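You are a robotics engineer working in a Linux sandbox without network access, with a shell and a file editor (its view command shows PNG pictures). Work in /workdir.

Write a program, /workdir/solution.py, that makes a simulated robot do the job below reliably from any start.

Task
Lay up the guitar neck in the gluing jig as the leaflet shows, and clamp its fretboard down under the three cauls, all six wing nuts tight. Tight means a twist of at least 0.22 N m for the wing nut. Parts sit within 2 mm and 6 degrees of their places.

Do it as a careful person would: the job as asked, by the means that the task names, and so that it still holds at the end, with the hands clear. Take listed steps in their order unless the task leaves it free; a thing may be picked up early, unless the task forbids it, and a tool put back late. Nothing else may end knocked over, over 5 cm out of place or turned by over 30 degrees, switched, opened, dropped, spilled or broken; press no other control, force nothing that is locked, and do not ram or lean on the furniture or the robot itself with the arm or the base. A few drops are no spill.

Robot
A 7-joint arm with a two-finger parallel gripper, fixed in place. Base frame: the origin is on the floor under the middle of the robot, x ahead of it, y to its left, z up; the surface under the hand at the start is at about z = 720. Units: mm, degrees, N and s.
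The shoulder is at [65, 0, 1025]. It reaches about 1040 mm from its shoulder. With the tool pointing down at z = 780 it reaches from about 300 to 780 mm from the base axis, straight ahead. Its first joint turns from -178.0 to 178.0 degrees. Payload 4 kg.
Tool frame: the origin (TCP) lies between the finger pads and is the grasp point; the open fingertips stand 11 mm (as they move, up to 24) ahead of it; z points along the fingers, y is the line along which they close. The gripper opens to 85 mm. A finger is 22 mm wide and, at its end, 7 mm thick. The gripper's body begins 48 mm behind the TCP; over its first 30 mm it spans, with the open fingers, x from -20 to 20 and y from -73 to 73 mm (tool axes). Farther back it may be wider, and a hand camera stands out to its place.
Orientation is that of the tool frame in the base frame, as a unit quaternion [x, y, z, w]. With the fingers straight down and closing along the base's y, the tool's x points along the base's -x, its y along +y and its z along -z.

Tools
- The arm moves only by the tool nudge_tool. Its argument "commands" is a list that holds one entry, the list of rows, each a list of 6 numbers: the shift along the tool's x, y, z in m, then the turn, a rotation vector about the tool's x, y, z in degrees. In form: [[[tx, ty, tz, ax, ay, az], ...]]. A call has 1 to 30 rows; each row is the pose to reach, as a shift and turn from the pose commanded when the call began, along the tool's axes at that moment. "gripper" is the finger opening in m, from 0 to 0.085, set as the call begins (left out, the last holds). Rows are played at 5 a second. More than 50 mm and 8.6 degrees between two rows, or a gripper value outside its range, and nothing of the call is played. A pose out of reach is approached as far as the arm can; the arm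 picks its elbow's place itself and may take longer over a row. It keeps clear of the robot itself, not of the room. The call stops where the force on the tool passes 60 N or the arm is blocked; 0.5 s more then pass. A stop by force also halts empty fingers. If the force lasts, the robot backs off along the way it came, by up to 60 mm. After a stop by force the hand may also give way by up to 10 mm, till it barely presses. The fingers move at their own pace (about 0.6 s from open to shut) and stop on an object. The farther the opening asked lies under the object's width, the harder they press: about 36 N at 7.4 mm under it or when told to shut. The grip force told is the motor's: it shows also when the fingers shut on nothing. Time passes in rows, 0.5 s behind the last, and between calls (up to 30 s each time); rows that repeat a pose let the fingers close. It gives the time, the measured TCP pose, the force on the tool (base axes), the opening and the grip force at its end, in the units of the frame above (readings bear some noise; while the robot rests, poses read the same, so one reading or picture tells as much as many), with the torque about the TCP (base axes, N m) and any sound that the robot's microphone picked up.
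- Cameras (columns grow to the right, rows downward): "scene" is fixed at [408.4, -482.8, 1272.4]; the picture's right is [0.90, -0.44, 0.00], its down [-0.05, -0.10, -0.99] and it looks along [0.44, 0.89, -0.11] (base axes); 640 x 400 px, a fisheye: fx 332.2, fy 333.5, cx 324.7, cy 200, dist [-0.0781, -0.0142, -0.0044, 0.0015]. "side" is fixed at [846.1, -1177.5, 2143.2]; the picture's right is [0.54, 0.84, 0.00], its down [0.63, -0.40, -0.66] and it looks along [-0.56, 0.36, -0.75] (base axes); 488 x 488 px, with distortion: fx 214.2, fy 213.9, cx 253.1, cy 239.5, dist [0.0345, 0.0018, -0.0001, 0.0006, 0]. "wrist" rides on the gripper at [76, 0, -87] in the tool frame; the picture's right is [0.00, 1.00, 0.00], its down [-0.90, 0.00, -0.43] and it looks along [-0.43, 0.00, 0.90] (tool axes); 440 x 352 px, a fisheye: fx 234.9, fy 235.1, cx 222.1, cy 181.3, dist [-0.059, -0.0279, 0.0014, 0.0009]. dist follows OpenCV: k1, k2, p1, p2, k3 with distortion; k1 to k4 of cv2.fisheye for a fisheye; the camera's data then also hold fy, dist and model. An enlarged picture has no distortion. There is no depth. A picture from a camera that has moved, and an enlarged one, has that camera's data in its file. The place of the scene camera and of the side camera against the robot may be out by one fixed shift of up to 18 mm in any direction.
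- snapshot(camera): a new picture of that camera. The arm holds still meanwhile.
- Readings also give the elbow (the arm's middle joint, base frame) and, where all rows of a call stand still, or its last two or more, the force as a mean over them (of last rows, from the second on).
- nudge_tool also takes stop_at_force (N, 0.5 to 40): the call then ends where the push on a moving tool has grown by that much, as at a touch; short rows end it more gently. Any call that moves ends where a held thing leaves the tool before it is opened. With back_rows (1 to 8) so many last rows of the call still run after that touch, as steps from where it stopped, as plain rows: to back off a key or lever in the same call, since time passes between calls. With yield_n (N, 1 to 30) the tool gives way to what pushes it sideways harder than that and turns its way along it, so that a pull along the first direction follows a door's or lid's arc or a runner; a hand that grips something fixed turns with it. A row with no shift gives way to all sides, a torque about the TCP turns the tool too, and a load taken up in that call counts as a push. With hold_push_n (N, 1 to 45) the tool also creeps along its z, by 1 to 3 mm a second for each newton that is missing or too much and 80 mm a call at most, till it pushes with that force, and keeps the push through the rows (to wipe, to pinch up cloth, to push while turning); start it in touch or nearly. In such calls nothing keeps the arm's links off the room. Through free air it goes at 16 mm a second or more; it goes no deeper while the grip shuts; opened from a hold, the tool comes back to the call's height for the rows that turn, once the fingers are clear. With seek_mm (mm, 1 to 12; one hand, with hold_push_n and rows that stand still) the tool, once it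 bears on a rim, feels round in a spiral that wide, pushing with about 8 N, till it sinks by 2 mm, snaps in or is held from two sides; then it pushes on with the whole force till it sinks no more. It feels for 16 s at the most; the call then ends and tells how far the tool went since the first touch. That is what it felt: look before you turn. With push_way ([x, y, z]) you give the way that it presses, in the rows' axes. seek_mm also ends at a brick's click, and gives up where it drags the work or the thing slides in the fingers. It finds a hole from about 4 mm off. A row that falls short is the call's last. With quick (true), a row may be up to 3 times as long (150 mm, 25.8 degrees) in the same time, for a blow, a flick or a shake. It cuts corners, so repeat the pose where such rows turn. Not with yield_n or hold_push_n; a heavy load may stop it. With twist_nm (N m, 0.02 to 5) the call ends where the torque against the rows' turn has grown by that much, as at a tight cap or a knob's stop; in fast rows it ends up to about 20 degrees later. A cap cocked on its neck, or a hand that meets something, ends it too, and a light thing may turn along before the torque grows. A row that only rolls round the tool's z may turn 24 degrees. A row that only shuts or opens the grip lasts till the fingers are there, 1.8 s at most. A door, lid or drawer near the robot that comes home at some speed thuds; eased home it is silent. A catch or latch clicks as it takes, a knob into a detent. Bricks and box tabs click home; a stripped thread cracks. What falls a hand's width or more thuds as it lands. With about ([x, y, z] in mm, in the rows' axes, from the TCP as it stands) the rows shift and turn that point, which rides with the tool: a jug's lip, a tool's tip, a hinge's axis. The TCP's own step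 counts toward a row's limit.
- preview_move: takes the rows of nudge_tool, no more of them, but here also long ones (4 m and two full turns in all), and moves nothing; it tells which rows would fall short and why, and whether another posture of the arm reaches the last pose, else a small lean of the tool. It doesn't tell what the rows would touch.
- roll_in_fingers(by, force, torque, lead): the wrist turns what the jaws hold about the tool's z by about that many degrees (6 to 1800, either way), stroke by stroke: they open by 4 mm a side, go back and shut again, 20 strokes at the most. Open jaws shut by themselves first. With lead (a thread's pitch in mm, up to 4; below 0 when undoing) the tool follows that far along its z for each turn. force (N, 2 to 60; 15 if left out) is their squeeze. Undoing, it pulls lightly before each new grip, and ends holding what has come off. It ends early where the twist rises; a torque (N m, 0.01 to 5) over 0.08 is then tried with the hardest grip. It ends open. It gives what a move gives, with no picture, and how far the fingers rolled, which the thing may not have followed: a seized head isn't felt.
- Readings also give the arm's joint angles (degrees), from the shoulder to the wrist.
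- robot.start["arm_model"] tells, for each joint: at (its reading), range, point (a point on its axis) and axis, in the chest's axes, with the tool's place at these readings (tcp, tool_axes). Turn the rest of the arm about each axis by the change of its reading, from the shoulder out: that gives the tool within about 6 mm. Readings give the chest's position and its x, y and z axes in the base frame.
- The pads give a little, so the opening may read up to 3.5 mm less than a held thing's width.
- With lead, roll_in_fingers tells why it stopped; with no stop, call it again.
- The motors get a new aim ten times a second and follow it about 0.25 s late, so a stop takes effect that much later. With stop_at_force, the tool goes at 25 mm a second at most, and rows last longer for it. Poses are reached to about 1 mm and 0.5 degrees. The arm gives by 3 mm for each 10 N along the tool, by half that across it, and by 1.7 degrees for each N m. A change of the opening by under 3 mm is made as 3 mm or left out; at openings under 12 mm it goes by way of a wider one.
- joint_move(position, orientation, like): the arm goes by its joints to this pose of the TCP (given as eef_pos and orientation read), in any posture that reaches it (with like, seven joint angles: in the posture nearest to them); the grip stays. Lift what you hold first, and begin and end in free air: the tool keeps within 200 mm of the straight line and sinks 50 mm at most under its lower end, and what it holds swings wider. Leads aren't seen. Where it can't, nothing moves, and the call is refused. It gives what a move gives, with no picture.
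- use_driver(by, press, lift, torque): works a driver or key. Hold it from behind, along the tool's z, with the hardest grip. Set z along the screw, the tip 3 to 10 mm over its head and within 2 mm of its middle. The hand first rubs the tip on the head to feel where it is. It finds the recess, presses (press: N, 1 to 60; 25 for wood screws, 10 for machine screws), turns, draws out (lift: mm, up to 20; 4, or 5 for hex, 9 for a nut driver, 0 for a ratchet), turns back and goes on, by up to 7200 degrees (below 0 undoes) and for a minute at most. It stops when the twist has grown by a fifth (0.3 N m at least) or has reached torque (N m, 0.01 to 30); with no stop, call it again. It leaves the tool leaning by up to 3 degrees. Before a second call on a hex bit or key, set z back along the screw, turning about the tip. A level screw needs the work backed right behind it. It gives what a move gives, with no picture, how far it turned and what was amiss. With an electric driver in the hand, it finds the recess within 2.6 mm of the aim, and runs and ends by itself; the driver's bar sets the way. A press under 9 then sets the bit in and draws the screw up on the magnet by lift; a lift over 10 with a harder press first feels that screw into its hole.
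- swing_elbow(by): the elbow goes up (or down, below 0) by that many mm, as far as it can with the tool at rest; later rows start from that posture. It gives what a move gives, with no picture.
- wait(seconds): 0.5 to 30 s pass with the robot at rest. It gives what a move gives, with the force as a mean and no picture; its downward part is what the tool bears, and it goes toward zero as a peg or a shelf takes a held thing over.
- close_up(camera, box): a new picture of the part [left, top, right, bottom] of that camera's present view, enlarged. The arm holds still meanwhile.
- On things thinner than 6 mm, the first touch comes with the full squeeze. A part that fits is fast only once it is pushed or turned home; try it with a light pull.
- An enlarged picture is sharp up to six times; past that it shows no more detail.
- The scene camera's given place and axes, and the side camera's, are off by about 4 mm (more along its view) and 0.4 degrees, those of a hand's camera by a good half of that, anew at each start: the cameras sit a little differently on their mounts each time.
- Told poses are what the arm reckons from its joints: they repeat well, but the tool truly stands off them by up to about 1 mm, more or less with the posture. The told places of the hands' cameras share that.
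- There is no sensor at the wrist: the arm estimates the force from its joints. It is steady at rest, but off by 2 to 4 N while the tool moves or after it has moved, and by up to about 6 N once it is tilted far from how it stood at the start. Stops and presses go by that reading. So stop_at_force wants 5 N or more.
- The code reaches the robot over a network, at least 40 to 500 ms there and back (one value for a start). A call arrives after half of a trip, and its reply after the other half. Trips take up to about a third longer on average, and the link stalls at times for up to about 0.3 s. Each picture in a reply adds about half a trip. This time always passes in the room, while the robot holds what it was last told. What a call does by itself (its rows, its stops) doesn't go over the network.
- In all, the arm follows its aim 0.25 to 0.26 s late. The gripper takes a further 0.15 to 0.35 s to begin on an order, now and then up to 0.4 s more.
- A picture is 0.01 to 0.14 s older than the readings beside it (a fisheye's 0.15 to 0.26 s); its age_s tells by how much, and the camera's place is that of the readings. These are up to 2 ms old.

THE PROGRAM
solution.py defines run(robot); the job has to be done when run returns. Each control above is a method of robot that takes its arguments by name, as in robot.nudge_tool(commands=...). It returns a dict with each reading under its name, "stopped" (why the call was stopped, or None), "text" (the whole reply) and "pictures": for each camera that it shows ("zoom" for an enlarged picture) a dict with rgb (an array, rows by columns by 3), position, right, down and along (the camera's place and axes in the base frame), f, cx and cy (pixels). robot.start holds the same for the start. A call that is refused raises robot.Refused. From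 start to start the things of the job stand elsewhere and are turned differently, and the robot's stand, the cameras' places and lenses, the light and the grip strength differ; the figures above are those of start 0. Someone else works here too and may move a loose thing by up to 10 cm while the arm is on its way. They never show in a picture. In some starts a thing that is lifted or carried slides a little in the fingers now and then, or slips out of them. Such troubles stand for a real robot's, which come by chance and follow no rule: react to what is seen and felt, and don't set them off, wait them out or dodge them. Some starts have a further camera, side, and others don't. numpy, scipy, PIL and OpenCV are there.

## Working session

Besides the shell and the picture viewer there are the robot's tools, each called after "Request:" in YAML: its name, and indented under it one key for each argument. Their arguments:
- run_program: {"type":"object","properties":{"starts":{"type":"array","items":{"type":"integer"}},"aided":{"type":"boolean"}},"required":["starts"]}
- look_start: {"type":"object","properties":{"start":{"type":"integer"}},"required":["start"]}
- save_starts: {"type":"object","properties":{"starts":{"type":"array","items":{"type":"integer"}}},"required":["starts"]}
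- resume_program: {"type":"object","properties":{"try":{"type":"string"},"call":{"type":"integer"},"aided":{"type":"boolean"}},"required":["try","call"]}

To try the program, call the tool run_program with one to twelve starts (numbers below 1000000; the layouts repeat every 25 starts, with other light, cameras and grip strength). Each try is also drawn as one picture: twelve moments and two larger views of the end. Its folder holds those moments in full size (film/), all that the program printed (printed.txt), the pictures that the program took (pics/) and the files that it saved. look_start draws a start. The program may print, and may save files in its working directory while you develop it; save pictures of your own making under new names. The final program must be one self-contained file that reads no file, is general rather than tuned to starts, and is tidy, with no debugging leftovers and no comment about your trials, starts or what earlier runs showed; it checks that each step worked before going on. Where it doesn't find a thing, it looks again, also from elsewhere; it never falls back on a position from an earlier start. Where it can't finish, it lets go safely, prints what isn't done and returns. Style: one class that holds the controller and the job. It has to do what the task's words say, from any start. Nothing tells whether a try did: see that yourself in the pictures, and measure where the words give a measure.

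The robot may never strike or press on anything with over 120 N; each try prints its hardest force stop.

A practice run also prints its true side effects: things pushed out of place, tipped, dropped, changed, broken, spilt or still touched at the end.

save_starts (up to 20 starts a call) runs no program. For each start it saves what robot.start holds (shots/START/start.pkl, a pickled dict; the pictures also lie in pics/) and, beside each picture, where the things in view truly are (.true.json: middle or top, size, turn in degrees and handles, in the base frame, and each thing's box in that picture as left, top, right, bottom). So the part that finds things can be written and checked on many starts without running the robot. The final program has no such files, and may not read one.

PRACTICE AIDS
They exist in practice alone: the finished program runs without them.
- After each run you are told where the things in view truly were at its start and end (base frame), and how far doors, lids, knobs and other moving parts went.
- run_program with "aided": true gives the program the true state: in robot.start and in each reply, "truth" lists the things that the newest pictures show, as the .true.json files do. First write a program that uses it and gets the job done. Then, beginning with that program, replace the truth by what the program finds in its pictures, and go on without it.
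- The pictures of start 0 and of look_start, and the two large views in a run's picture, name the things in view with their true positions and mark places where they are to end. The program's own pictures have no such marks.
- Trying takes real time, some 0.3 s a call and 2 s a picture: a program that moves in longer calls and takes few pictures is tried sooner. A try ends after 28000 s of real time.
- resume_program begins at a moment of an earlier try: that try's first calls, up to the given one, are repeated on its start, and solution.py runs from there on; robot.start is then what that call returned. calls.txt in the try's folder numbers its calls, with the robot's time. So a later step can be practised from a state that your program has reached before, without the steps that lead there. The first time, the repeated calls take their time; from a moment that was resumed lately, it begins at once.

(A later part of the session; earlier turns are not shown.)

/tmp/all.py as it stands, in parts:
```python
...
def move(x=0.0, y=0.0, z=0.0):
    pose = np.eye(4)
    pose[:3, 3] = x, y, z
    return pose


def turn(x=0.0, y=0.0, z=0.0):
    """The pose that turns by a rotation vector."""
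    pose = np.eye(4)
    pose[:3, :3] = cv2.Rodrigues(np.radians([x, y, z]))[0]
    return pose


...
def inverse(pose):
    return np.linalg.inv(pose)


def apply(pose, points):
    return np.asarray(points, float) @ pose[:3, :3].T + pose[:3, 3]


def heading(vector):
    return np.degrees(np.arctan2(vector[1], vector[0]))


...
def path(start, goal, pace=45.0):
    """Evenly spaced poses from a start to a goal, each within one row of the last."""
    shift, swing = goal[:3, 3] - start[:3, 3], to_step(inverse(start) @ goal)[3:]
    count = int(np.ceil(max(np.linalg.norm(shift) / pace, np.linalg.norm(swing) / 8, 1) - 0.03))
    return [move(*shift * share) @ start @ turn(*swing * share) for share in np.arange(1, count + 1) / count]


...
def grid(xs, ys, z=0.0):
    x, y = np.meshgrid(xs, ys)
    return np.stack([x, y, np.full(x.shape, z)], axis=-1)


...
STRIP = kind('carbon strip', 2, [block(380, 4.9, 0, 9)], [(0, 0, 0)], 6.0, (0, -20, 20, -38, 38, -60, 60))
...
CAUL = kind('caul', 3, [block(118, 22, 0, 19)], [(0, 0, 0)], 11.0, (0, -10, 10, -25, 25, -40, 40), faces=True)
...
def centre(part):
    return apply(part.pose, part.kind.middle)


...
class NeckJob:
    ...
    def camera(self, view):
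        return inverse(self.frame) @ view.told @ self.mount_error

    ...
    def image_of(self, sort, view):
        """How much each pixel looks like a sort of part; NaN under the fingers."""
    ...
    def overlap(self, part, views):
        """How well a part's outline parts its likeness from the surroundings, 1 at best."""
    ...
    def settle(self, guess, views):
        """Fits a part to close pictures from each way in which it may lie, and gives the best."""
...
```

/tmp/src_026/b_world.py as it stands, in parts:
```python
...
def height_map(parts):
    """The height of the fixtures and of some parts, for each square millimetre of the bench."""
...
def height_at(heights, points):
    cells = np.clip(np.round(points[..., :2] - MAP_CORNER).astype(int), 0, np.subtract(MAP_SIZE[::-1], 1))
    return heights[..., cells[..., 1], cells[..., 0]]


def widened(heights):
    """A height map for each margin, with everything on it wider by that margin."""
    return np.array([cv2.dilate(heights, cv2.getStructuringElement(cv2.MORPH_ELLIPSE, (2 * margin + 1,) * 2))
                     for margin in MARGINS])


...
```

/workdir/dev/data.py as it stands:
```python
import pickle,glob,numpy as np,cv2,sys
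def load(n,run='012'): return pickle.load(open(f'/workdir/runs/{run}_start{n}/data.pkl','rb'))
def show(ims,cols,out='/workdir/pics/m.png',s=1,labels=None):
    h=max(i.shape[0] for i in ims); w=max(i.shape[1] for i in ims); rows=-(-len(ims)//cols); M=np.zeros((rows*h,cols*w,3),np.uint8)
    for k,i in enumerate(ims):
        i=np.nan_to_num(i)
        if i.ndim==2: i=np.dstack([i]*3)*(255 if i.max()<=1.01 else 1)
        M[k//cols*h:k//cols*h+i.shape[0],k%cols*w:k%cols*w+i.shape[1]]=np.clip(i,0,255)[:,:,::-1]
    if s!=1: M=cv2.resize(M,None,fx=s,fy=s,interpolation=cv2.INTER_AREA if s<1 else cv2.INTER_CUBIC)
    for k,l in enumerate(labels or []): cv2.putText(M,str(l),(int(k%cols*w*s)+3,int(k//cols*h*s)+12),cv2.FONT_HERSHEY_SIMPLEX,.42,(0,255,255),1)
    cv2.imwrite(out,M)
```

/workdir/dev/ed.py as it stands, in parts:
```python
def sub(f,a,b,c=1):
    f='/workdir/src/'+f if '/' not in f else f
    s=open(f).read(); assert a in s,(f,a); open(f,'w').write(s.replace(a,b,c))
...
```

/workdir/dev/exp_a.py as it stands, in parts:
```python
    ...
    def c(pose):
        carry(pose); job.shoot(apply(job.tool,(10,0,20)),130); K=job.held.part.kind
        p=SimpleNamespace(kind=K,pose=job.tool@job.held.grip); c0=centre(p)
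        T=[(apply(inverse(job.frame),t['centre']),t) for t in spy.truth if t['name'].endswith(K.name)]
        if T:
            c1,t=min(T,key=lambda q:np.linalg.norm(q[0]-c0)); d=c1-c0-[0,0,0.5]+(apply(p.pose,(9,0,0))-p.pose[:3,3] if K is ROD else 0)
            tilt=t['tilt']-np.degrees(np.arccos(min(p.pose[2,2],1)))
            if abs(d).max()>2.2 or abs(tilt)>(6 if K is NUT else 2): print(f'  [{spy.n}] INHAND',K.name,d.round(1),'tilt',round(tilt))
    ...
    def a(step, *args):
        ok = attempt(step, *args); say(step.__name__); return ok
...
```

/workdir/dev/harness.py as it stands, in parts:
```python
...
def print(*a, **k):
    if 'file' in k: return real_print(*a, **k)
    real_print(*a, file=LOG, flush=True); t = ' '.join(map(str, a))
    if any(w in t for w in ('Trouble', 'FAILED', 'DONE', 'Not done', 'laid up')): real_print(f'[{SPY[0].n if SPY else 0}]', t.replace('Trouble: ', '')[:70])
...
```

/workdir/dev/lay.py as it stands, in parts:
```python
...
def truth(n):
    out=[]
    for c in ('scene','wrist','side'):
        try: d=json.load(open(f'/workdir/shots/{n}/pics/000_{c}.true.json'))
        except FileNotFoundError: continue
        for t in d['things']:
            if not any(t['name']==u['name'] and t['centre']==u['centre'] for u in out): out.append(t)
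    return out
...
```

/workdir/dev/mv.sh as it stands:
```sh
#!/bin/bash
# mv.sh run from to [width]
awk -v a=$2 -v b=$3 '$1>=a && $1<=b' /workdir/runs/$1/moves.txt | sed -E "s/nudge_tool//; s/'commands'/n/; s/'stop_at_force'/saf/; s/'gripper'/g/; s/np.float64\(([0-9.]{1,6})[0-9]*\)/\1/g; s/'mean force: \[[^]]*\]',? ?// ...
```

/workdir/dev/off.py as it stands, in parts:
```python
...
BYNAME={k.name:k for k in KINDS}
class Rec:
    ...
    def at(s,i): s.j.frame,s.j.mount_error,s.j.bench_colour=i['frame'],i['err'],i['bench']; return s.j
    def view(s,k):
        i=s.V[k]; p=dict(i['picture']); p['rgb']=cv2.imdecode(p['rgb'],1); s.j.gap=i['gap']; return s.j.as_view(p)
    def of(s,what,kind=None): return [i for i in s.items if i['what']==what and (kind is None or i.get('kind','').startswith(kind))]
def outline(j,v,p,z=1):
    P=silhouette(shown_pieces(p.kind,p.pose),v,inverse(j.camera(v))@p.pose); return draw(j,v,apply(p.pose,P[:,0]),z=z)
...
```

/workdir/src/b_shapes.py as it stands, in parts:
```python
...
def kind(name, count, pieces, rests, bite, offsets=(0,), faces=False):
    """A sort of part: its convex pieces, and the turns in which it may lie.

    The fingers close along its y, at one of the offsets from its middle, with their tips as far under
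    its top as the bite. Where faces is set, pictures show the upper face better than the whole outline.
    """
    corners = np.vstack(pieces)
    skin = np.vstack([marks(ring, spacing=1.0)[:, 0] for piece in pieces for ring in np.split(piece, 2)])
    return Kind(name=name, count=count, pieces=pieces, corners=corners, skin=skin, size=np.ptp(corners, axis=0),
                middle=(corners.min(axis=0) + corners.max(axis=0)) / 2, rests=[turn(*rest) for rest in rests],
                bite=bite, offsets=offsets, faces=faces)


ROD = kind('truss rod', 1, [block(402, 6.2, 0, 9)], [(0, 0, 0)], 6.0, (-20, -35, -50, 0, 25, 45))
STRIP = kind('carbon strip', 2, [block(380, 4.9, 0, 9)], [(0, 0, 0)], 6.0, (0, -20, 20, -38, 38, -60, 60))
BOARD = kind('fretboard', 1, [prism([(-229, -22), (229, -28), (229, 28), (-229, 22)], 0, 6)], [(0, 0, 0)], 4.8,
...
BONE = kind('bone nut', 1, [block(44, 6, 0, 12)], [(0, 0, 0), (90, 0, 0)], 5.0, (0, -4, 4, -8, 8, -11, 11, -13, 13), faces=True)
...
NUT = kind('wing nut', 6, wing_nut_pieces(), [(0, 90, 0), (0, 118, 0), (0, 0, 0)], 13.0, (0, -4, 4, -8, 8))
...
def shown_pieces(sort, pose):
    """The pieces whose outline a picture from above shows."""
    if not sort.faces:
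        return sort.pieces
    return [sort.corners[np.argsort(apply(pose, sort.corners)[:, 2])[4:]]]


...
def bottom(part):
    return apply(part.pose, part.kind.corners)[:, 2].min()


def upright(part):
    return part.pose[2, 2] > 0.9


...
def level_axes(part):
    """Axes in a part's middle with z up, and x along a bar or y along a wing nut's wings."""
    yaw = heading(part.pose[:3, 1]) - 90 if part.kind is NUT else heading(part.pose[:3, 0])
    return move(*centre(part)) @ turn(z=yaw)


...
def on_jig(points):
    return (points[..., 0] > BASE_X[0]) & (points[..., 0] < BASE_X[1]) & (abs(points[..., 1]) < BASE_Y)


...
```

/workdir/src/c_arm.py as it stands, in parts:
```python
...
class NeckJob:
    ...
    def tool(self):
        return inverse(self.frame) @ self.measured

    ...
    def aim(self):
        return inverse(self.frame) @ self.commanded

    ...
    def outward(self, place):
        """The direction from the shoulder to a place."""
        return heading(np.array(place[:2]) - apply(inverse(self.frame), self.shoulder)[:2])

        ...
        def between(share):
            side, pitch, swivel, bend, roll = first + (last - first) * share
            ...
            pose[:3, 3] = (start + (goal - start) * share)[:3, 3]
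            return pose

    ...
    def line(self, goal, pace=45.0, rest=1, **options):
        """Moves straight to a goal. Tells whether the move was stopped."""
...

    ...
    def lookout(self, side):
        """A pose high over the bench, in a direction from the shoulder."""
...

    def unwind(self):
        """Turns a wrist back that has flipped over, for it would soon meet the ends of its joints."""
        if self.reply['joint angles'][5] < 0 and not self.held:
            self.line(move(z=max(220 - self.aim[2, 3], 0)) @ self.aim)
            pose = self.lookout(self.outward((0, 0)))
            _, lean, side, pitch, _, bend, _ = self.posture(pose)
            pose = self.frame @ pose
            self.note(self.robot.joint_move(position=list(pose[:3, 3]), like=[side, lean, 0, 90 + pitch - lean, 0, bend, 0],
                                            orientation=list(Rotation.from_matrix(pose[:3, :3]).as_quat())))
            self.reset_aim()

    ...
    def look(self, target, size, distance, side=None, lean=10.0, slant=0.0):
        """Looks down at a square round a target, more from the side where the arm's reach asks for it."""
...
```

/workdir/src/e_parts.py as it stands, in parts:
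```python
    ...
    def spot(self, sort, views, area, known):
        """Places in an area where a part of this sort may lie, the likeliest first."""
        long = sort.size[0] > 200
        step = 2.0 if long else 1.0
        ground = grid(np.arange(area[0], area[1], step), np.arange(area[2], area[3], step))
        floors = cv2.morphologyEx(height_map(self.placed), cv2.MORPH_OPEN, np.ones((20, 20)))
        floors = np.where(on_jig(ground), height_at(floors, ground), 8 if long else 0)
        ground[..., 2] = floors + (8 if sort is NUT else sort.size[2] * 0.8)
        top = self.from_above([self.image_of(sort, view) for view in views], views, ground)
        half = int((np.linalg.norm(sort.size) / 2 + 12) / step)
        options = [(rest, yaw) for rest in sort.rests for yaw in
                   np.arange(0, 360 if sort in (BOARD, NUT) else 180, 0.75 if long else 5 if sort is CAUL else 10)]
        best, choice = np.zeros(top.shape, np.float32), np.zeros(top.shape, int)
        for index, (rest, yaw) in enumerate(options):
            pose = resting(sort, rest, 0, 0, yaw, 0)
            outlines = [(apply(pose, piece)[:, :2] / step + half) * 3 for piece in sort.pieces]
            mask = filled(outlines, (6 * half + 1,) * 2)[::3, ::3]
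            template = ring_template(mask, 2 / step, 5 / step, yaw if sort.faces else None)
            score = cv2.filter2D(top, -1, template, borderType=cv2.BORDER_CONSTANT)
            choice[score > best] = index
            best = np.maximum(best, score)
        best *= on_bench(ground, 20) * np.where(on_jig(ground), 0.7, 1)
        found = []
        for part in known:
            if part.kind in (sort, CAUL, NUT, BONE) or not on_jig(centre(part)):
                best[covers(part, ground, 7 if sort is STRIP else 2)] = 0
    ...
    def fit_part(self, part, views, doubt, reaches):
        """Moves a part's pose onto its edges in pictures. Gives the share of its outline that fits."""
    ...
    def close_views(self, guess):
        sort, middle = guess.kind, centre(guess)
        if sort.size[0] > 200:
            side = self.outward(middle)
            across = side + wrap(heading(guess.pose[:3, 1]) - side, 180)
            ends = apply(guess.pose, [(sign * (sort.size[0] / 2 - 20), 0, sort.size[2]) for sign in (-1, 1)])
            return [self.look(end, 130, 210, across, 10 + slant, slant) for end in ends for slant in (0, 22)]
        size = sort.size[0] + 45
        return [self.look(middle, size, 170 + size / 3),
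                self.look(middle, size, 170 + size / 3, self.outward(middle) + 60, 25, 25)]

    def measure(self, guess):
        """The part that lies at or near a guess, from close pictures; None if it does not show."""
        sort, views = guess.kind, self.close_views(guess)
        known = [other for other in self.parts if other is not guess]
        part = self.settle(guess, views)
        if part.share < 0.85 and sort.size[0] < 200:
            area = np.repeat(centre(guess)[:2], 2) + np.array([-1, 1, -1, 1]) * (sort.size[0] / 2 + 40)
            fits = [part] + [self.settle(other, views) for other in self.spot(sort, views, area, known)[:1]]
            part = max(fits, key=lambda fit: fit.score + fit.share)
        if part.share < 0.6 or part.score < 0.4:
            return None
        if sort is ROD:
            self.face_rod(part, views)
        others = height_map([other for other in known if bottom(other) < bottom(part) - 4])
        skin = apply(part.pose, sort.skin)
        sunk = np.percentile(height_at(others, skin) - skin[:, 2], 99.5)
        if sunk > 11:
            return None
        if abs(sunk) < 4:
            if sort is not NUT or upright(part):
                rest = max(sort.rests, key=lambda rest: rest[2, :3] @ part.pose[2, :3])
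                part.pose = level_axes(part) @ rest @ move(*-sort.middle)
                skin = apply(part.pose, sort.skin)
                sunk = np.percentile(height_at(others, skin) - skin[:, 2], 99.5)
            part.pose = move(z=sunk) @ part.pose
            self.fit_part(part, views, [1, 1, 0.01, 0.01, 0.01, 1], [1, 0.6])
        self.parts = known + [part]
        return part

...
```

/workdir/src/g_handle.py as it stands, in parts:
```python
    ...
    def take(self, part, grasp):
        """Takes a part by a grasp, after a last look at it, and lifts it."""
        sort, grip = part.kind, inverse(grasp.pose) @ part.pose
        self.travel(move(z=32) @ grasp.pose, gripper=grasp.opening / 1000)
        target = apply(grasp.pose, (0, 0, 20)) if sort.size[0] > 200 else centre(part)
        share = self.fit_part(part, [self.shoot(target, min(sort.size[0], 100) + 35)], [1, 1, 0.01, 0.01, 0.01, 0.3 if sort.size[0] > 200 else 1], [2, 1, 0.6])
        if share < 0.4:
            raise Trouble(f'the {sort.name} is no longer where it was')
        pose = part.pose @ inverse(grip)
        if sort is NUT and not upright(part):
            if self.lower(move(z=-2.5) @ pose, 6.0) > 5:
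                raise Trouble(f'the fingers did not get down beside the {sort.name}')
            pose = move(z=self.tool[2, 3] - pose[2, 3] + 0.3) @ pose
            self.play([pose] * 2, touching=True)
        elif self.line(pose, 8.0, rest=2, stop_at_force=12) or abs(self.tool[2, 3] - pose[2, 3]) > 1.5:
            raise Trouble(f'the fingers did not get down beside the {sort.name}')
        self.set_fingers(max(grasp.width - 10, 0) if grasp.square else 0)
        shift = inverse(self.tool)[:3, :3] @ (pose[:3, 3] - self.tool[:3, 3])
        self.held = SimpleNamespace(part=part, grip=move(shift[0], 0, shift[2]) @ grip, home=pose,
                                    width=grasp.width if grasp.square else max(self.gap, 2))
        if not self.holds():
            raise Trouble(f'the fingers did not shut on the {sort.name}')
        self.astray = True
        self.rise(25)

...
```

View /tmp/a.png

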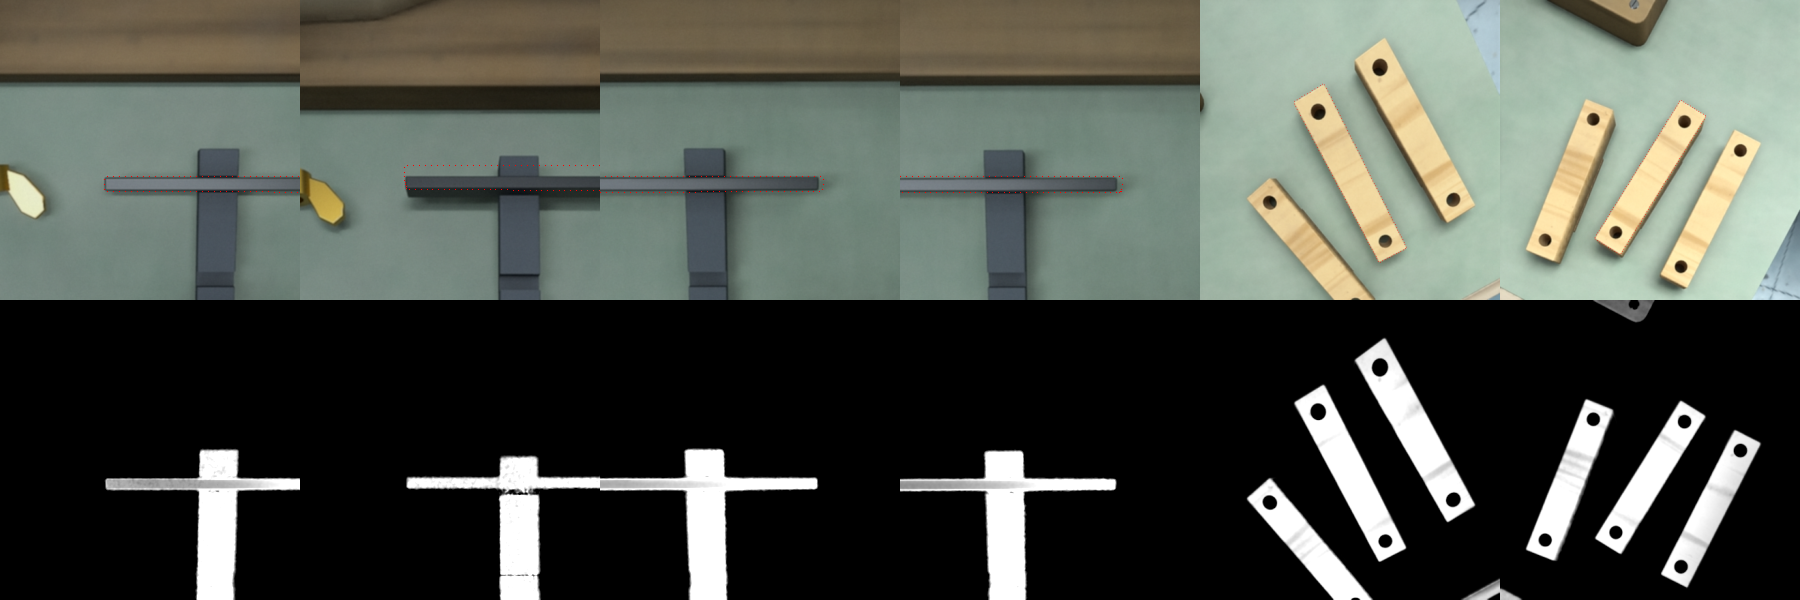

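Request:
save_starts:
  starts: [28]

```text
shots/28: start.pkl, pics/000_scene.true.json, pics/000_wrist.true.json, pics/000_side.true.json
```

```bash
cd /workdir/dev; cat > t28.py <<'EOF'
from off import *
import collections
out=collections.defaultdict(list)
for n in (25,26,27,29,30,31,32,33,34,35,36):
    R=Rec(f'027_start{n}'); seen=collections.Counter()
    for i in R.of('settle'):
        K=BYNAME[i['kind']]
        if K.size[0]<200 or seen[K]>=(2 if K is STRIP else 1): continue
        seen[K]+=1; j=R.at(i); V=[R.view(k) for k in i['views']]
        T=[apply(inverse(i['frame']),t['centre']) for k in i['views'] for t in R.V[k]['truth'] if t['name'].endswith(K.name)]
        for faces in (False,True):
            K.faces=faces; p=j.settle(SimpleNamespace(kind=K,pose=i['pose']),V); c=centre(p); t=min(T,key=lambda t:abs(t-c)[1])
            out[K.name,faces].append((c[2]-t[2]+0.5,p.share,p.score,np.degrees(np.arcsin(p.pose[2,0]))))
for k,v in out.items(): v=np.array(v); print(k,'dz',v[:,0].round(1),'share',v[:,1].min().round(2),'score',v[:,2].min().round(2),'pitch',abs(v[:,3]).max().round(1))
EOF
python3 t28.py; ./mv.sh 027_start26 181 190 200; python3 -c "
import pickle
s=pickle.load(open('/workdir/shots/28/start.pkl','rb')); print(s['joint angles'],s['eef_pos'],s['orientation'],s['elbow'])"
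```

```text
('truss rod', False) dz [-3.8  1.   0.9  5.3  0.1  1.   0.8  0.2  1.8 -1.1  1.7] share 0.8 score 0.79 pitch 1.4
('truss rod', True) dz [-6.1 -0.3 -1.7  0.1 -6.8 -1.5 -1.9 -1.2 -1.2 -2.4 -0.4] share 0.77 score 0.41 pitch 1.5
('carbon strip', False) dz [-3.   9.4  0.4 -1.4  6.1  4.4  8.5  3.6 -1.7  8.1  2.4 -2.4 -1.3  5.   6.6  2.6  6.8  7.7  6.8  9.   8.8  7.9] share 0.66 score 0.45 pitch 1.9
('carbon strip', True) dz [-2.8  0.9 -1.4 -1.8 -0.4 -1.6  1.6 -1.1 -2.   1.7 -4.2 -2.8 -1.7 -1.2 -0.7 -1.9  0.1  0.9  0.1  1.5 -0.6  0.4] share 0.74 score 0.25 pitch 1.4
('fretboard', False) dz [-0.1  2.3  0.  -0.9 -1.1 -1.5 -1.   0.1  0.2 -1. ] share 0.9 score 0.88 pitch 0.4
('fretboard', True) dz [-0.8 -0.5 -0.5 -2.1 -2.3 -2.2 -3.1 -0.4 -0.2 -1.6] share 0.86 score 0.85 pitch 0.5
182 376.0  {n: 10,g: 0.0360} p [312.0,-154.9,64.1] F [-3.0,0.0,-2.1] T [0.01,-0.49,-0.05] gap 36.4 0.0 [21,53,16,75,-16,55,40]
184 378.4  {n: 6,saf: 12} p [314.9,-152.3,32.0] F [-2.2,2.4,-1.2] T [-0.2,-0.34,0.11] gap 36.4 0.2 [21,56,17,74,-18,52,42]
185 379.6  {n: 1,g: 0.0119} p [314.9,-152.3,32.2] F [-2.2,2.5,-0.7] T [-0.22,-0.34,0.1] gap 21.9 29.0 [21,56,17,75,-18,52,42]
186 381.0  {n: 4} p [315.2,-152.5,57.5] F [-1.5,1.3,-2.4] T [-0.19,-0.24,-0.15] gap 21.9 29.0 [21,54,17,74,-17,55,41]
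187 387.6  {n: 29} p [-170.2,0.8,121.1] F [-4.0,1.4,-1.7] T [-0.12,-0.61,0.04] gap 21.9 29.3 [65,61,18,45,-16,76,-8]
189 389.4  {n: 5,saf: 25} p [-169.6,0.4,111.0] F [-1.6,0.0,2.7] T [-0.04,-0.02,0.05] gap 21.9 29.4 [66,61,19,46,-17,75,-7]
190 390.1  {n: 1} p [-169.3,0.1,113.8] F [-2.0,0.8,-2.3] T [0.0,-0.26,-0.12] gap 21.9 28.8 [66,61,19,46,-17,75,-7]
[125.5, -44.6, 79.2, 90.5, 44.0, 97.2, 136.4] [459.6, -12.4, 1063.2] [0.0, 1.0, 0.0, 0.0] [238.1, -231.0, 1329.1]
```

```bash
cd /workdir/dev; cat > t29.py <<'EOF'
from off import *
R=Rec(sys.argv[1]); a,b=map(int,sys.argv[2:4]); ims=[]
for i in R.of('view'):
    if a<=i['call']<=b:
        v=R.view(i['id']); im=cv2.resize(v.picture['rgb'],(360,360),interpolation=cv2.INTER_AREA); cv2.putText(im,str(i['call']),(5,25),0,0.8,(255,0,0),2); ims.append(im)
ims=ims[:10]
while len(ims)>5 and len(ims)%5: ims.append(ims[0]*0)
cv2.imwrite('/tmp/a.png',np.vstack([np.hstack(ims[k:k+5]) for k in range(0,len(ims),5)])[...,::-1])
EOF
python3 t29.py 027_start26 181 190
```

```text
(no output)
```

View /tmp/a.png

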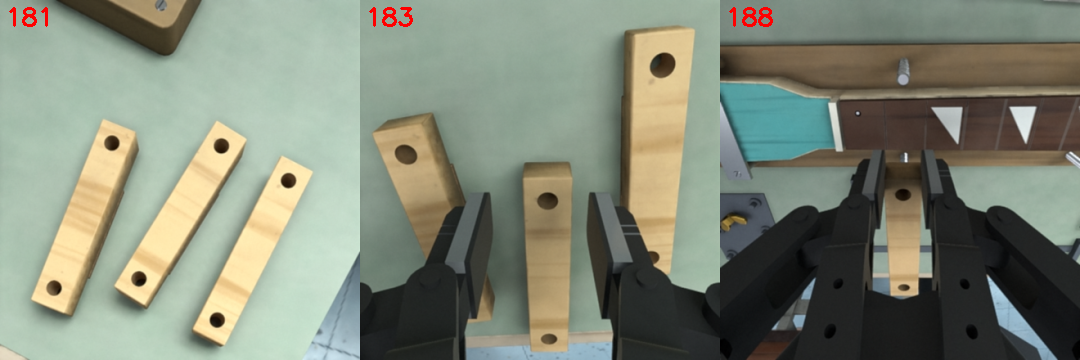

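```bash
cd /workdir/dev; python3 - <<'EOF'
from off import *
R=Rec('027_start26'); ims=[]
for i in R.of('view'):
    if i['call']>207:
        j=R.at(i); v=R.view(i['id']); c=j.camera(v)[:3,3]
        if c[2]>300 and abs(c[0]+250)<30 and c[1]>-50:
            im=v.picture['rgb'][120:440,120:440].copy(); cv2.putText(im,str(i['call']),(5,25),0,0.8,(255,0,0),2); ims.append(im)
cv2.imwrite('/tmp/a.png',np.hstack(ims[:5])[...,::-1])
for i in R.of('spot','caul')[:5]: print(i['call'],[(apply(p,CAUL.middle).round(0).tolist(),round(float(s),2)) for p,s in i['found']])
import collections
S=collections.defaultdict(list)
for d in sorted(glob.glob('/workdir/runs/02[67]_*')):
    R=Rec(d.split('/')[-1])
    for i in R.of('fit'):
        if len(i['args'][1])==3: S[i['kind']].append((round(i['share'],2),d[-7:].replace('start','').strip('_tar'),i['call']))
for k,v in S.items(): print(k,len(v),[(float(a),b,c) for a,b,c in sorted(v)[:9]])
EOF
```

```text
42 [([312.0, -154.0, 10.0], 0.84), ([261.0, -183.0, 9.0], 0.84), ([362.0, -154.0, 10.0], 0.73), ([415.0, -295.0, 10.0], 0.48), ([373.0, -309.0, 9.0], 0.44), ([398.0, -285.0, 10.0], 0.4)]
225 [([261.0, -183.0, 9.0], 0.84), ([362.0, -154.0, 10.0], 0.82), ([-136.0, -61.0, 9.0], 0.53), ([415.0, -295.0, 10.0], 0.48), ([350.0, -309.0, 10.0], 0.45), ([382.0, -304.0, 10.0], 0.42)]
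388 [([261.0, -183.0, 9.0], 0.84), ([362.0, -152.0, 10.0], 0.82), ([-129.0, -66.0, 9.0], 0.54), ([415.0, -296.0, 10.0], 0.48), ([350.0, -309.0, 10.0], 0.45), ([382.0, -302.0, 10.0], 0.41)]
537 [([261.0, -183.0, 9.0], 0.78), ([415.0, -295.0, 10.0], 0.48), ([350.0, -309.0, 10.0], 0.45), ([-153.0, 21.0, 56.0], 0.44), ([383.0, -303.0, 10.0], 0.42), ([398.0, -285.0, 10.0], 0.4)]
541 [([434.0, -309.0, 10.0], 0.39), ([420.0, -295.0, 10.0], 0.28)]
truss rod 38 [(0.87, '27', 55), (0.87, '31', 53), (0.88, '1', 49), (0.88, '1', 75), (0.88, '10', 48), (0.88, '2', 48), (0.88, '29', 53), (0.88, '3', 51), (0.88, '33', 55)]
carbon strip 79 [(0.84, '35', 315), (0.87, '27', 82), (0.88, '30', 226), (0.88, '34', 197), (0.88, '35', 199), (0.89, '1', 97), (0.89, '1', 119), (0.89, '10', 70), (0.89, '10', 92)]
fretboard 19 [(0.98, '29', 192), (0.99, '4', 123), (1.0, '0', 143), (1.0, '1', 141), (1.0, '10', 114), (1.0, '11', 119), (1.0, '2', 141), (1.0, '25', 178), (1.0, '26', 138)]
bone nut 26 [(0.73, '33', 322), (0.89, '35', 389), (0.91, '35', 363), (0.96, '30', 273), (0.96, '4', 167), (0.99, '29', 218), (1.0, '0', 164), (1.0, '1', 162), (1.0, '10', 135)]
caul 65 [(0.43, '26', 183), (0.88, '30', 359), (0.88, '6', 195), (0.89, '31', 214), (0.9, '1', 203), (0.9, '30', 296), (0.9, '35', 461), (0.91, '1', 222), (0.92, '32', 190)]
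wing nut 451 [(0.0, '30', 653), (0.0, '31', 535), (0.0, '33', 501), (0.0, '35', 804), (0.51, '33', 433), (0.53, '10', 229), (0.54, '27', 447), (0.55, '34', 339), (0.61, '11', 297)]
```

View /tmp/a.png

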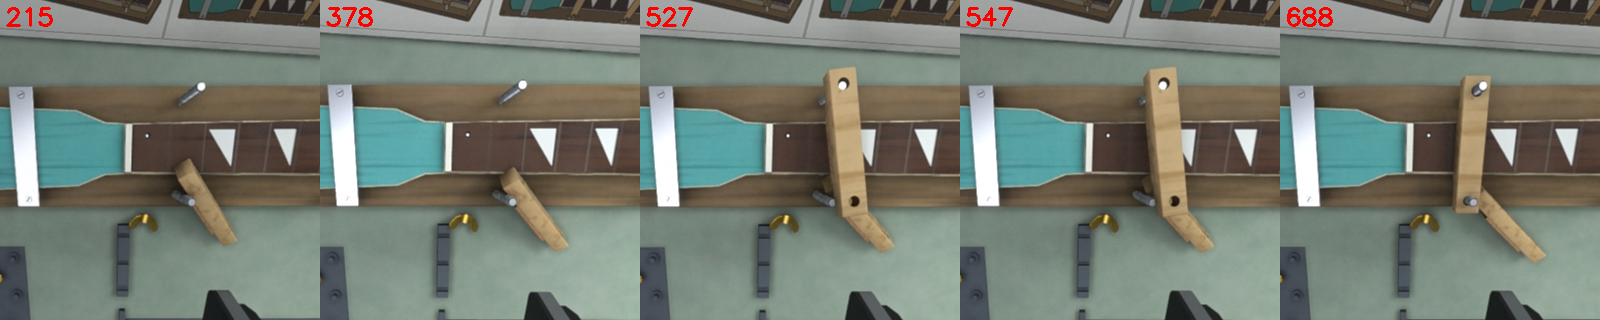

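Request:
save_starts:
  starts: [50,51,52,53,54,55,56,57,58,59,60,61,75,76,77,78,79,80,81,82]

```text
shots/50: start.pkl, pics/000_scene.true.json, pics/000_wrist.true.json, pics/000_side.true.json
shots/51: start.pkl, pics/000_scene.true.json, pics/000_wrist.true.json, pics/000_side.true.json
shots/52: start.pkl, pics/000_scene.true.json, pics/000_wrist.true.json, pics/000_side.true.json
shots/53: start.pkl, pics/000_scene.true.json, pics/000_wrist.true.json, pics/000_side.true.json
shots/54: start.pkl, pics/000_scene.true.json, pics/000_wrist.true.json, pics/000_side.true.json
shots/55: start.pkl, pics/000_scene.true.json, pics/000_wrist.true.json, pics/000_side.true.json
shots/56: start.pkl, pics/000_scene.true.json, pics/000_wrist.true.json, pics/000_side.true.json
shots/57: start.pkl, pics/000_scene.true.json, pics/000_wrist.true.json, pics/000_side.true.json
shots/58: start.pkl, pics/000_scene.true.json, pics/000_wrist.true.json, pics/000_side.true.json
shots/59: start.pkl, pics/000_scene.true.json, pics/000_wrist.true.json, pics/000_side.true.json
shots/60: start.pkl, pics/000_scene.true.json, pics/000_wrist.true.json, pics/000_side.true.json
shots/61: start.pkl, pics/000_scene.true.json, pics/000_wrist.true.json, pics/000_side.true.json
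shots/75: start.pkl, pics/000_scene.true.json, pics/000_wrist.true.json, pics/000_side.true.json
shots/76: start.pkl, pics/000_scene.true.json, pics/000_wrist.true.json, pics/000_side.true.json
shots/77: start.pkl, pics/000_scene.true.json, pics/000_wrist.true.json, pics/000_side.true.json
shots/78: start.pkl, pics/000_scene.true.json, pics/000_wrist.true.json, pics/000_side.true.json
shots/79: start.pkl, pics/000_scene.true.json, pics/000_wrist.true.json, pics/000_side.true.json
shots/80: start.pkl, pics/000_scene.true.json, pics/000_wrist.true.json, pics/000_side.true.json
shots/81: start.pkl, pics/000_scene.true.json, pics/000_wrist.true.json, pics/000_side.true.json
shots/82: start.pkl, pics/000_scene.true.json, pics/000_wrist.true.json, pics/000_side.true.json
```

Request:
save_starts:
  starts: [83,84,85,86,100,101,102,103,104,105,106,107,108,109,110,111,125,126,127,128]

```text
shots/83: start.pkl, pics/000_scene.true.json, pics/000_wrist.true.json, pics/000_side.true.json
shots/84: start.pkl, pics/000_scene.true.json, pics/000_wrist.true.json, pics/000_side.true.json
shots/85: start.pkl, pics/000_scene.true.json, pics/000_wrist.true.json, pics/000_side.true.json
shots/86: start.pkl, pics/000_scene.true.json, pics/000_wrist.true.json, pics/000_side.true.json
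shots/100: start.pkl, pics/000_scene.true.json, pics/000_wrist.true.json, pics/000_side.true.json
shots/101: start.pkl, pics/000_scene.true.json, pics/000_wrist.true.json, pics/000_side.true.json
shots/102: start.pkl, pics/000_scene.true.json, pics/000_wrist.true.json, pics/000_side.true.json
shots/103: start.pkl, pics/000_scene.true.json, pics/000_wrist.true.json, pics/000_side.true.json
shots/104: start.pkl, pics/000_scene.true.json, pics/000_wrist.true.json, pics/000_side.true.json
shots/105: start.pkl, pics/000_scene.true.json, pics/000_wrist.true.json, pics/000_side.true.json
shots/106: start.pkl, pics/000_scene.true.json, pics/000_wrist.true.json, pics/000_side.true.json
shots/107: start.pkl, pics/000_scene.true.json, pics/000_wrist.true.json, pics/000_side.true.json
shots/108: start.pkl, pics/000_scene.true.json, pics/000_wrist.true.json, pics/000_side.true.json
shots/109: start.pkl, pics/000_scene.true.json, pics/000_wrist.true.json, pics/000_side.true.json
shots/110: start.pkl, pics/000_scene.true.json, pics/000_wrist.true.json, pics/000_side.true.json
shots/111: start.pkl, pics/000_scene.true.json, pics/000_wrist.true.json, pics/000_side.true.json
shots/125: start.pkl, pics/000_scene.true.json, pics/000_wrist.true.json, pics/000_side.true.json
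shots/126: start.pkl, pics/000_scene.true.json, pics/000_wrist.true.json, pics/000_side.true.json
shots/127: start.pkl, pics/000_scene.true.json, pics/000_wrist.true.json, pics/000_side.true.json
shots/128: start.pkl, pics/000_scene.true.json, pics/000_wrist.true.json, pics/000_side.true.json
```

```bash
cd /workdir/dev; cat lay.py | head -30; python3 - <<'EOF'
import pickle,glob,numpy as np,sys
sys.path.insert(0,'/workdir/dev')
from lay import truth, frame
for n in sorted(int(d.split('/')[-1]) for d in glob.glob('/workdir/shots/*')):
    if n<26: continue
    s=pickle.load(open(f'/workdir/shots/{n}/start.pkl','rb')); q=np.round(s['joint angles']).astype(int)
    T=truth(n); T=T if isinstance(T,list) else list(T.values())
    odd=[(t['name'][:6],t['centre'][2],t['tilt']) for t in T if (t['name'] in('truss rod','carbon strip','slotted fretboard') and (t['centre'][2]<730 or t['tilt']>3)) or (t['name'] in('bone nut','cork-faced caul') and t['tilt']>3) or (t['name']=='wing nut' and abs(t['tilt']-90)>6)]
    print(n,q.tolist() if q[1]<0 or abs(q[2])>45 or q[5]<0 or abs(q[4])>45 else '',odd)
EOF
```

```text
import json,glob,numpy as np,pickle
def truth(n):
    out=[]
    for c in ('scene','wrist','side'):
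        try: d=json.load(open(f'/workdir/shots/{n}/pics/000_{c}.true.json'))
        except FileNotFoundError: continue
        for t in d['things']:
            if not any(t['name']==u['name'] and t['centre']==u['centre'] for u in out): out.append(t)
    return out
def frame(T):
    rod=[t for t in T if t['name']=='truss rod'][0]
    a=np.radians(round(rod['yaw']/45)*45); ex=np.array([np.cos(a),np.sin(a)]); ey=np.array([-ex[1],ex[0]])
    o=np.array(rod['centre'][:2])+75.2*ex+164.5*ey
    return o,ex,ey,np.degrees(a)
if __name__=='__main__':
  for n in range(12):
    T=truth(n); o,ex,ey,a=frame(T); s=pickle.load(open(f'/workdir/shots/{n}/start.pkl','rb'))
    rb=-o; print(n,'O',o.round(),'yaw',a,'robot in J',round(rb@ex),round(rb@ey),'tcp',s['eef_pos'],'chest',s['chest position'], list(s['pictures']))
    for nm in ('carbon strip','bone nut','cork-faced caul','wing nut'):
        print('    ',nm,' '.join(f"({(np.array(t['centre'][:2])-o)@ex:.0f},{(np.array(t['centre'][:2])-o)@ey:.0f},z{t['centre'][2]-720:.0f},y{(t['yaw']-a+180)%360-180:.0f},t{t['tilt']},r{np.hypot(*t['centre'][:2]):.0f})" for t in T if t['name']==nm))
  print(set(t['name'] for n in range(12) for t in truth(n)))
28 [126, -45, 79, 90, 44, 97, 136] [('wing n', 726.0, 118)]
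50  []
51  []
52  []
53  [('wing n', 726.0, 118)]
54 [130, -45, 82, 86, 45, 98, 137] []
55  []
56 [-10, 17, -46, 88, 12, 80, 142] [('wing n', 728.0, 118)]
57 [-32, 25, -64, 92, 23, 78, 145] [('carbon', 725.0, 0)]
58  []
59  [('wing n', 728.0, 118)]
60  [('wing n', 728.0, 118)]
61  [('carbon', 725.0, 0)]
75  []
76  []
77  []
78  [('wing n', 726.0, 118)]
79  []
80  []
81 [-11, 21, -49, 87, 16, 79, 141] [('wing n', 728.0, 118)]
82  [('carbon', 725.0, 0)]
83  []
84  [('wing n', 728.0, 118)]
85  [('wing n', 728.0, 118)]
86  [('carbon', 725.0, 0)]
100  []
101  []
102  []
103  [('wing n', 726.0, 118)]
104 [-32, 24, -67, 83, 22, 87, 146] []
105  []
106  [('wing n', 728.0, 118)]
107  [('carbon', 725.0, 0)]
108 [-39, 26, -64, 92, 24, 77, 152] []
109  [('wing n', 728.0, 118)]
110  [('wing n', 728.0, 118)]
111  [('carbon', 725.0, 0)]
125  []
126  []
127  []
128  [('wing n', 726.0, 118)]
```

```bash
cd /workdir/dev; cat > t28.py <<'EOF'
from off import *
ims=[]
for n in (25,26,27,29,30,31,32,33,34,35,36):
    R=Rec(f'027_start{n}'); c=0
    for i in R.of('settle','carbon')[:2]:
        K=STRIP; j=R.at(i); V=[R.view(k) for k in i['views']]
        K.faces=True; p=j.settle(SimpleNamespace(kind=K,pose=i['pose']),V); s=[round(float(j.overlap(p,[v])),2) for v in V]
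        print(n,centre(p).round(1),round(p.share,2),s)
        if p.score<0.45 and len(ims)<2:
            ims.append(np.vstack([np.hstack([outline(j,v,p)[140:300,70:370] for v in V]),np.hstack([np.repeat((np.nan_to_num(j.image_of(p.kind,v))*255).astype(np.uint8)[...,None],3,2)[140:300,70:370] for v in V])]))
cv2.imwrite('/tmp/a.png',np.vstack(ims)[...,::-1])
EOF
python3 t28.py
```

```text
25 [-74.6 -96.    9.9] 0.93 [0.0, 0.25, 0.0, 0.0]
25 [ -75.1 -130.    13.6] 0.93 [0.55, 0.66, 0.6, 0.55]
26 [-75.  -96.1  10.8] 0.88 [0.7, 0.7, 0.67, 0.68]
26 [ -74.5 -130.2   10.4] 0.87 [0.67, 0.68, 0.68, 0.68]
27 [-75.1 -95.9  12.5] 0.91 [0.57, 0.61, 0.6, 0.61]
27 [-75.1 -96.   11.3] 0.9 [0.57, 0.64, 0.59, 0.61]
29 [-74.5 -96.   15.4] 0.88 [0.57, 0.55, 0.69, 0.54]
29 [-75.  -96.2  12.8] 0.91 [0.58, 0.56, 0.67, 0.56]
30 [-75.2 -95.9  10.8] 0.89 [0.58, 0.69, 0.59, 0.52]
30 [-75.1 -96.3  14.5] 0.88 [0.55, 0.5, 0.59, 0.67]
31 [-75.2 -96.3   9.4] 0.88 [0.59, 0.65, 0.61, 0.6]
31 [ -75.4 -130.3   10.8] 0.86 [0.63, 0.66, 0.65, 0.61]
32 [ -75.2 -130.2   11.5] 0.92 [0.66, 0.63, 0.69, 0.69]
32 [  26.5 -276.7    4.1] 0.74 [0.63, 0.75, 0.73, 0.71]
33 [-75.  -96.2  12.3] 0.89 [0.54, 0.68, 0.57, 0.53]
33 [-74.8 -96.2  11.1] 0.89 [0.56, 0.71, 0.6, 0.55]
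34 [-75.  -95.9  12.9] 0.91 [0.66, 0.64, 0.65, 0.66]
34 [-75.1 -96.2  13.7] 0.93 [0.64, 0.66, 0.64, 0.65]
35 [-75.6 -96.1  13.3] 0.88 [0.49, 0.55, 0.5, 0.47]
35 [-75.5 -96.1  14.7] 0.89 [0.49, 0.58, 0.49, 0.45]
36 [-342.8 -278.9    4. ] 0.79 [0.81, 0.77, 0.7, 0.76]
36 [-75.4 -96.   13.4] 0.88 [0.51, 0.64, 0.61, 0.54]
```

View /tmp/a.png

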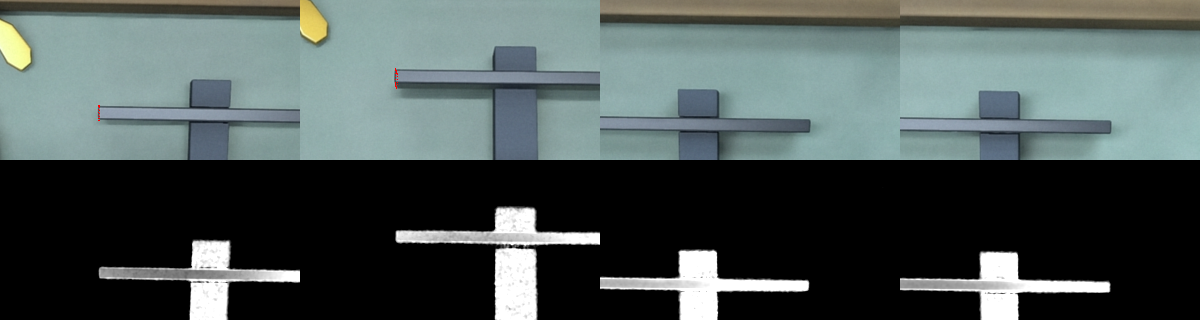

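```bash
cd /workdir/dev; cat > /tmp/e4.py <<'EOF'
import sys; sys.path.insert(0,'/workdir/dev')
from ed import *
sub('b_shapes.py',"    return [sort.corners[np.argsort(apply(pose, sort.corners)[:, 2])[4:]]]\n","""    axis = abs(pose[2, :3]).argmax()
    return [sort.corners[(sort.corners - sort.middle)[:, axis] * pose[2, axis] > 0]]
""")
sub('b_shapes.py',"(0, -20, 20, -38, 38, -60, 60))","(0, -20, 20, -38, 38, -60, 60), faces=True)")
sub('b_shapes.py',"bite=bite, offsets=offsets, faces=faces)","long=np.ptp(corners[:, 0]) > 200, bite=bite, offsets=offsets, faces=faces)")
sub('e_parts.py',"        long = sort.size[0] > 200\n","        long = sort.long\n")
sub('e_parts.py',"yaw if sort.faces else None","yaw if sort in (CAUL, BONE) else None")
for f in ('e_parts.py','g_handle.py'):
    p='/workdir/src/'+f; s=open(p).read().replace('sort.size[0] > 200','sort.long').replace('sort.size[0] < 200','not sort.long'); open(p,'w').write(s)
sub('e_parts.py','''            return [self.look(end, 130, 210, across, 10 + slant, slant) for end in ends for slant in (0, 22)]
''','''            return [self.look(end, 130, 210, across, 10 + slant, slant) for end in ends
                    for slant in (0, 22 if np.linalg.norm(apply(self.frame, end)[:2] - self.shoulder[:2]) > 520 else -22)]
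''')
between('e_parts.py',"        others = height_map([other for other in known if","        self.parts = known + [part]","""        under = [other for other in known if top_of(other) < bottom(part) + 5]
        seat = seated(part, height_map(under))
        sunk = apply(seat, sort.middle)[2] - centre(part)[2]
        if sunk > 11:
            return None
        if abs(sunk) < (3 if on_jig(centre(part)) else 8 if sort.long else 4):
            part.pose = seat
            self.fit_part(part, views, [1, 1, 0.01, 0.01, 0.01, 1], [1, 0.6])
""")
sub('b_shapes.py',"def upright(part):",'''def top_of(part):
    return apply(part.pose, part.kind.corners)[:, 2].max()


def upright(part):''')
sub('b_world.py',"def widened(heights):",'''def seated(part, heights):
    """The pose in which a part would rest on what is under it. A long one may slope."""
    sort, axes = part.kind, level_axes(part)
    if sort.long:
        along = np.arange(3, sort.size[0] - 2) - sort.size[0] / 2
        profile = height_at(heights, apply(axes, grid(along, np.array([-0.2, 0.2]) * sort.size[1]))).max(axis=0)
        slopes = np.linspace(-0.25, 0.25, 501)
        levels = (profile - slopes[:, None] * along).max(axis=1)
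        return move(z=levels.min() - axes[2, 3]) @ axes @ turn(y=-heading((1, slopes[levels.argmin()])))
    pose = part.pose
    if sort is not NUT or upright(part):
        pose = axes @ max(sort.rests, key=lambda rest: rest[2, :3] @ pose[2, :3]) @ move(*-sort.middle)
    skin = apply(pose, sort.skin)
    return move(z=np.percentile(height_at(heights, skin) - skin[:, 2], 99.5)) @ pose


def widened(heights):''')
sub('g_handle.py','if share < 0.4:','if share < (0.4 if sort is NUT else 0.68):')
between('c_arm.py','    def unwind','            _, lean, side','''    def unwind(self):
        """Turns an arm back that is twisted or flipped over, for it would soon meet the ends of its joints."""
        _, shoulder, twist, _, _, wrist, _ = self.reply['joint angles']
        if (min(shoulder, wrist) < 0 or abs(twist) > 60) and not self.held:
            self.line(move(z=max(220 - self.aim[2, 3], 0)) @ self.aim)
            pose = self.lookout(self.outward(self.tool[:3, 3]))
''')
EOF
python3 /tmp/e4.py; grep -n "long" ../src/e_parts.py | head -20; ./mv.sh 027_start31 533 550 250 | tail -7; echo; ./mv.sh 027_start35 721 741 250 | cut -c1-250| grep -v "0.085} .* gap 8.*\]$"
```

```text
64:        long = sort.long
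65:        step = 2.0 if long else 1.0
68:        floors = np.where(on_jig(ground), height_at(floors, ground), 8 if long else 0)
73:                   np.arange(0, 360 if sort in (BOARD, NUT) else 180, 0.75 if long else 5 if sort is CAUL else 10)]
93:            best[covers(found[-1], ground, [sort.size[0] / 2.2 if long else 8, 8])] = 0
122:        """Slides a long part's pose along its length until both its ends lie on the ends that show."""
142:                    self.fit_part(part, views, [8, 3, 3, 0.01, 0.01, 3], [6, 4, 2] if sort.long else [3, 2])
143:                    if sort.long:
166:        if sort.long:
181:        if part.share < 0.85 and not sort.long:
194:        if abs(sunk) < (3 if on_jig(centre(part)) else 8 if sort.long else 4):
540 1244.3  {n: 10,g: 0.085} p [9.1,-69.6,241.5] F [0.0,-0.4,0.1] T [0.2,-0.07,-0.01] gap 84.7 0.1 [39,27,-7,88,4,55,-2]
542 1246.9  {n: 9,g: 0.085} p [-251.6,-69.6,241.1] F [0.0,-0.4,-0.5] T [0.38,0.12,-0.16] gap 84.7 0.1 [69,35,-6,74,10,62,-33]
544 1249.5  {n: 9,g: 0.085} p [-510.5,-42.3,229.2] F [-0.4,1.3,-1.1] T [0.22,-0.05,-0.3] gap 84.7 0.0 [96,56,3,39,18,69,-54]
546 1251.9  {n: 8,g: 0.085} p [-510.7,-260.0,241.7] F [1.5,-0.6,-2.2] T [0.25,0.13,-0.12] gap 84.7 0.0 [104,41,-3,62,11,72,-64]
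548 1253.3  {n: 9,g: 0.085} p [-485.9,-258.0,242.1] F [1.1,-2.1,-1.5] T [0.41,0.14,-0.21] gap 84.7 0.1 [103,38,-3,68,11,69,-64] stopped in row 3: the arm was blocked (arm near the robot's body); the commanded pose is now the measured one ['stops so f
549 1258.1  {n: 21,g: 0.085} p [287.1,-69.4,243.0] F [-0.5,0.4,-0.8] T [0.12,0.04,-0.26] gap 84.7 0.0 [14,37,2,70,-7,64,35] None ['stops so far: 1']
550 1259.3  {n: 3} p [287.2,-69.1,242.3] F [-1.1,0.1,0.5] T [0.18,-0.07,-0.19] gap 84.7 0.1 [14,37,2,70,-7,64,35] None ['stops so far: 1']

722 1607.5  {n: 6,saf: 12} p [-117.8,-201.8,31.1] F [0.8,0.7,3.0] T [-0.13,0.04,-0.06] gap 52.0 0.0 [76,51,26,94,-35,52,-19]
723 1608.7  {n: 1,g: 0.0277} p [-117.9,-201.8,31.3] F [1.0,0.8,3.3] T [-0.12,0.07,-0.05] gap 38.0 27.3 [76,51,26,94,-35,52,-19]
724 1610.2  {n: 4} p [-117.7,-202.0,56.1] F [1.3,1.3,1.4] T [-0.16,0.0,-0.1] gap 38.0 28.1 [77,48,27,93,-33,55,-20]
725 1612.2  {n: 16} p [-71.4,-103.8,81.7] F [0.9,2.1,2.8] T [-0.33,0.28,-0.09] gap 28.1 0.1 [72,53,36,79,-40,64,-47] stopped in row 6: the held thing left the tool; the commanded pose is now the measured one ['stopped in row 6: the held thing left th
726 1613.3  {n: 1,g: 0.0381} p [-71.4,-103.8,81.5] F [1.0,1.8,2.0] T [-0.25,0.32,-0.17] gap 38.0 0.0 [72,53,36,79,-40,64,-47]
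727 1614.9  {n: 5} p [-71.4,-103.2,121.9] F [0.1,1.3,1.0] T [-0.16,0.06,-0.03] gap 38.0 0.1 [72,50,37,78,-38,68,-49]
738 1631.7  {n: 9,g: 0.085} p [-379.9,-259.1,242.4] F [1.6,0.9,1.1] T [-0.18,0.23,-0.01] gap 85.1 0.0 [101,36,8,73,3,65,-51] stopped in row 6: the arm was blocked (arm near the robot's body); the commanded pose is now the measured one ['stops so far:
740 1637.5  {n: 3} p [287.9,-71.2,241.0] F [0.8,1.1,1.8] T [-0.2,0.33,-0.09] gap 85.1 0.0 [25,40,9,64,-11,67,31] None ['stops so far: 1']
741 1638.7  {n: 3} p [289.5,-69.3,242.3] F [0.3,1.7,1.4] T [-0.28,0.2,-0.15] gap 85.1 0.0 [24,40,9,64,-11,67,30] None ['stops so far: 1']
```

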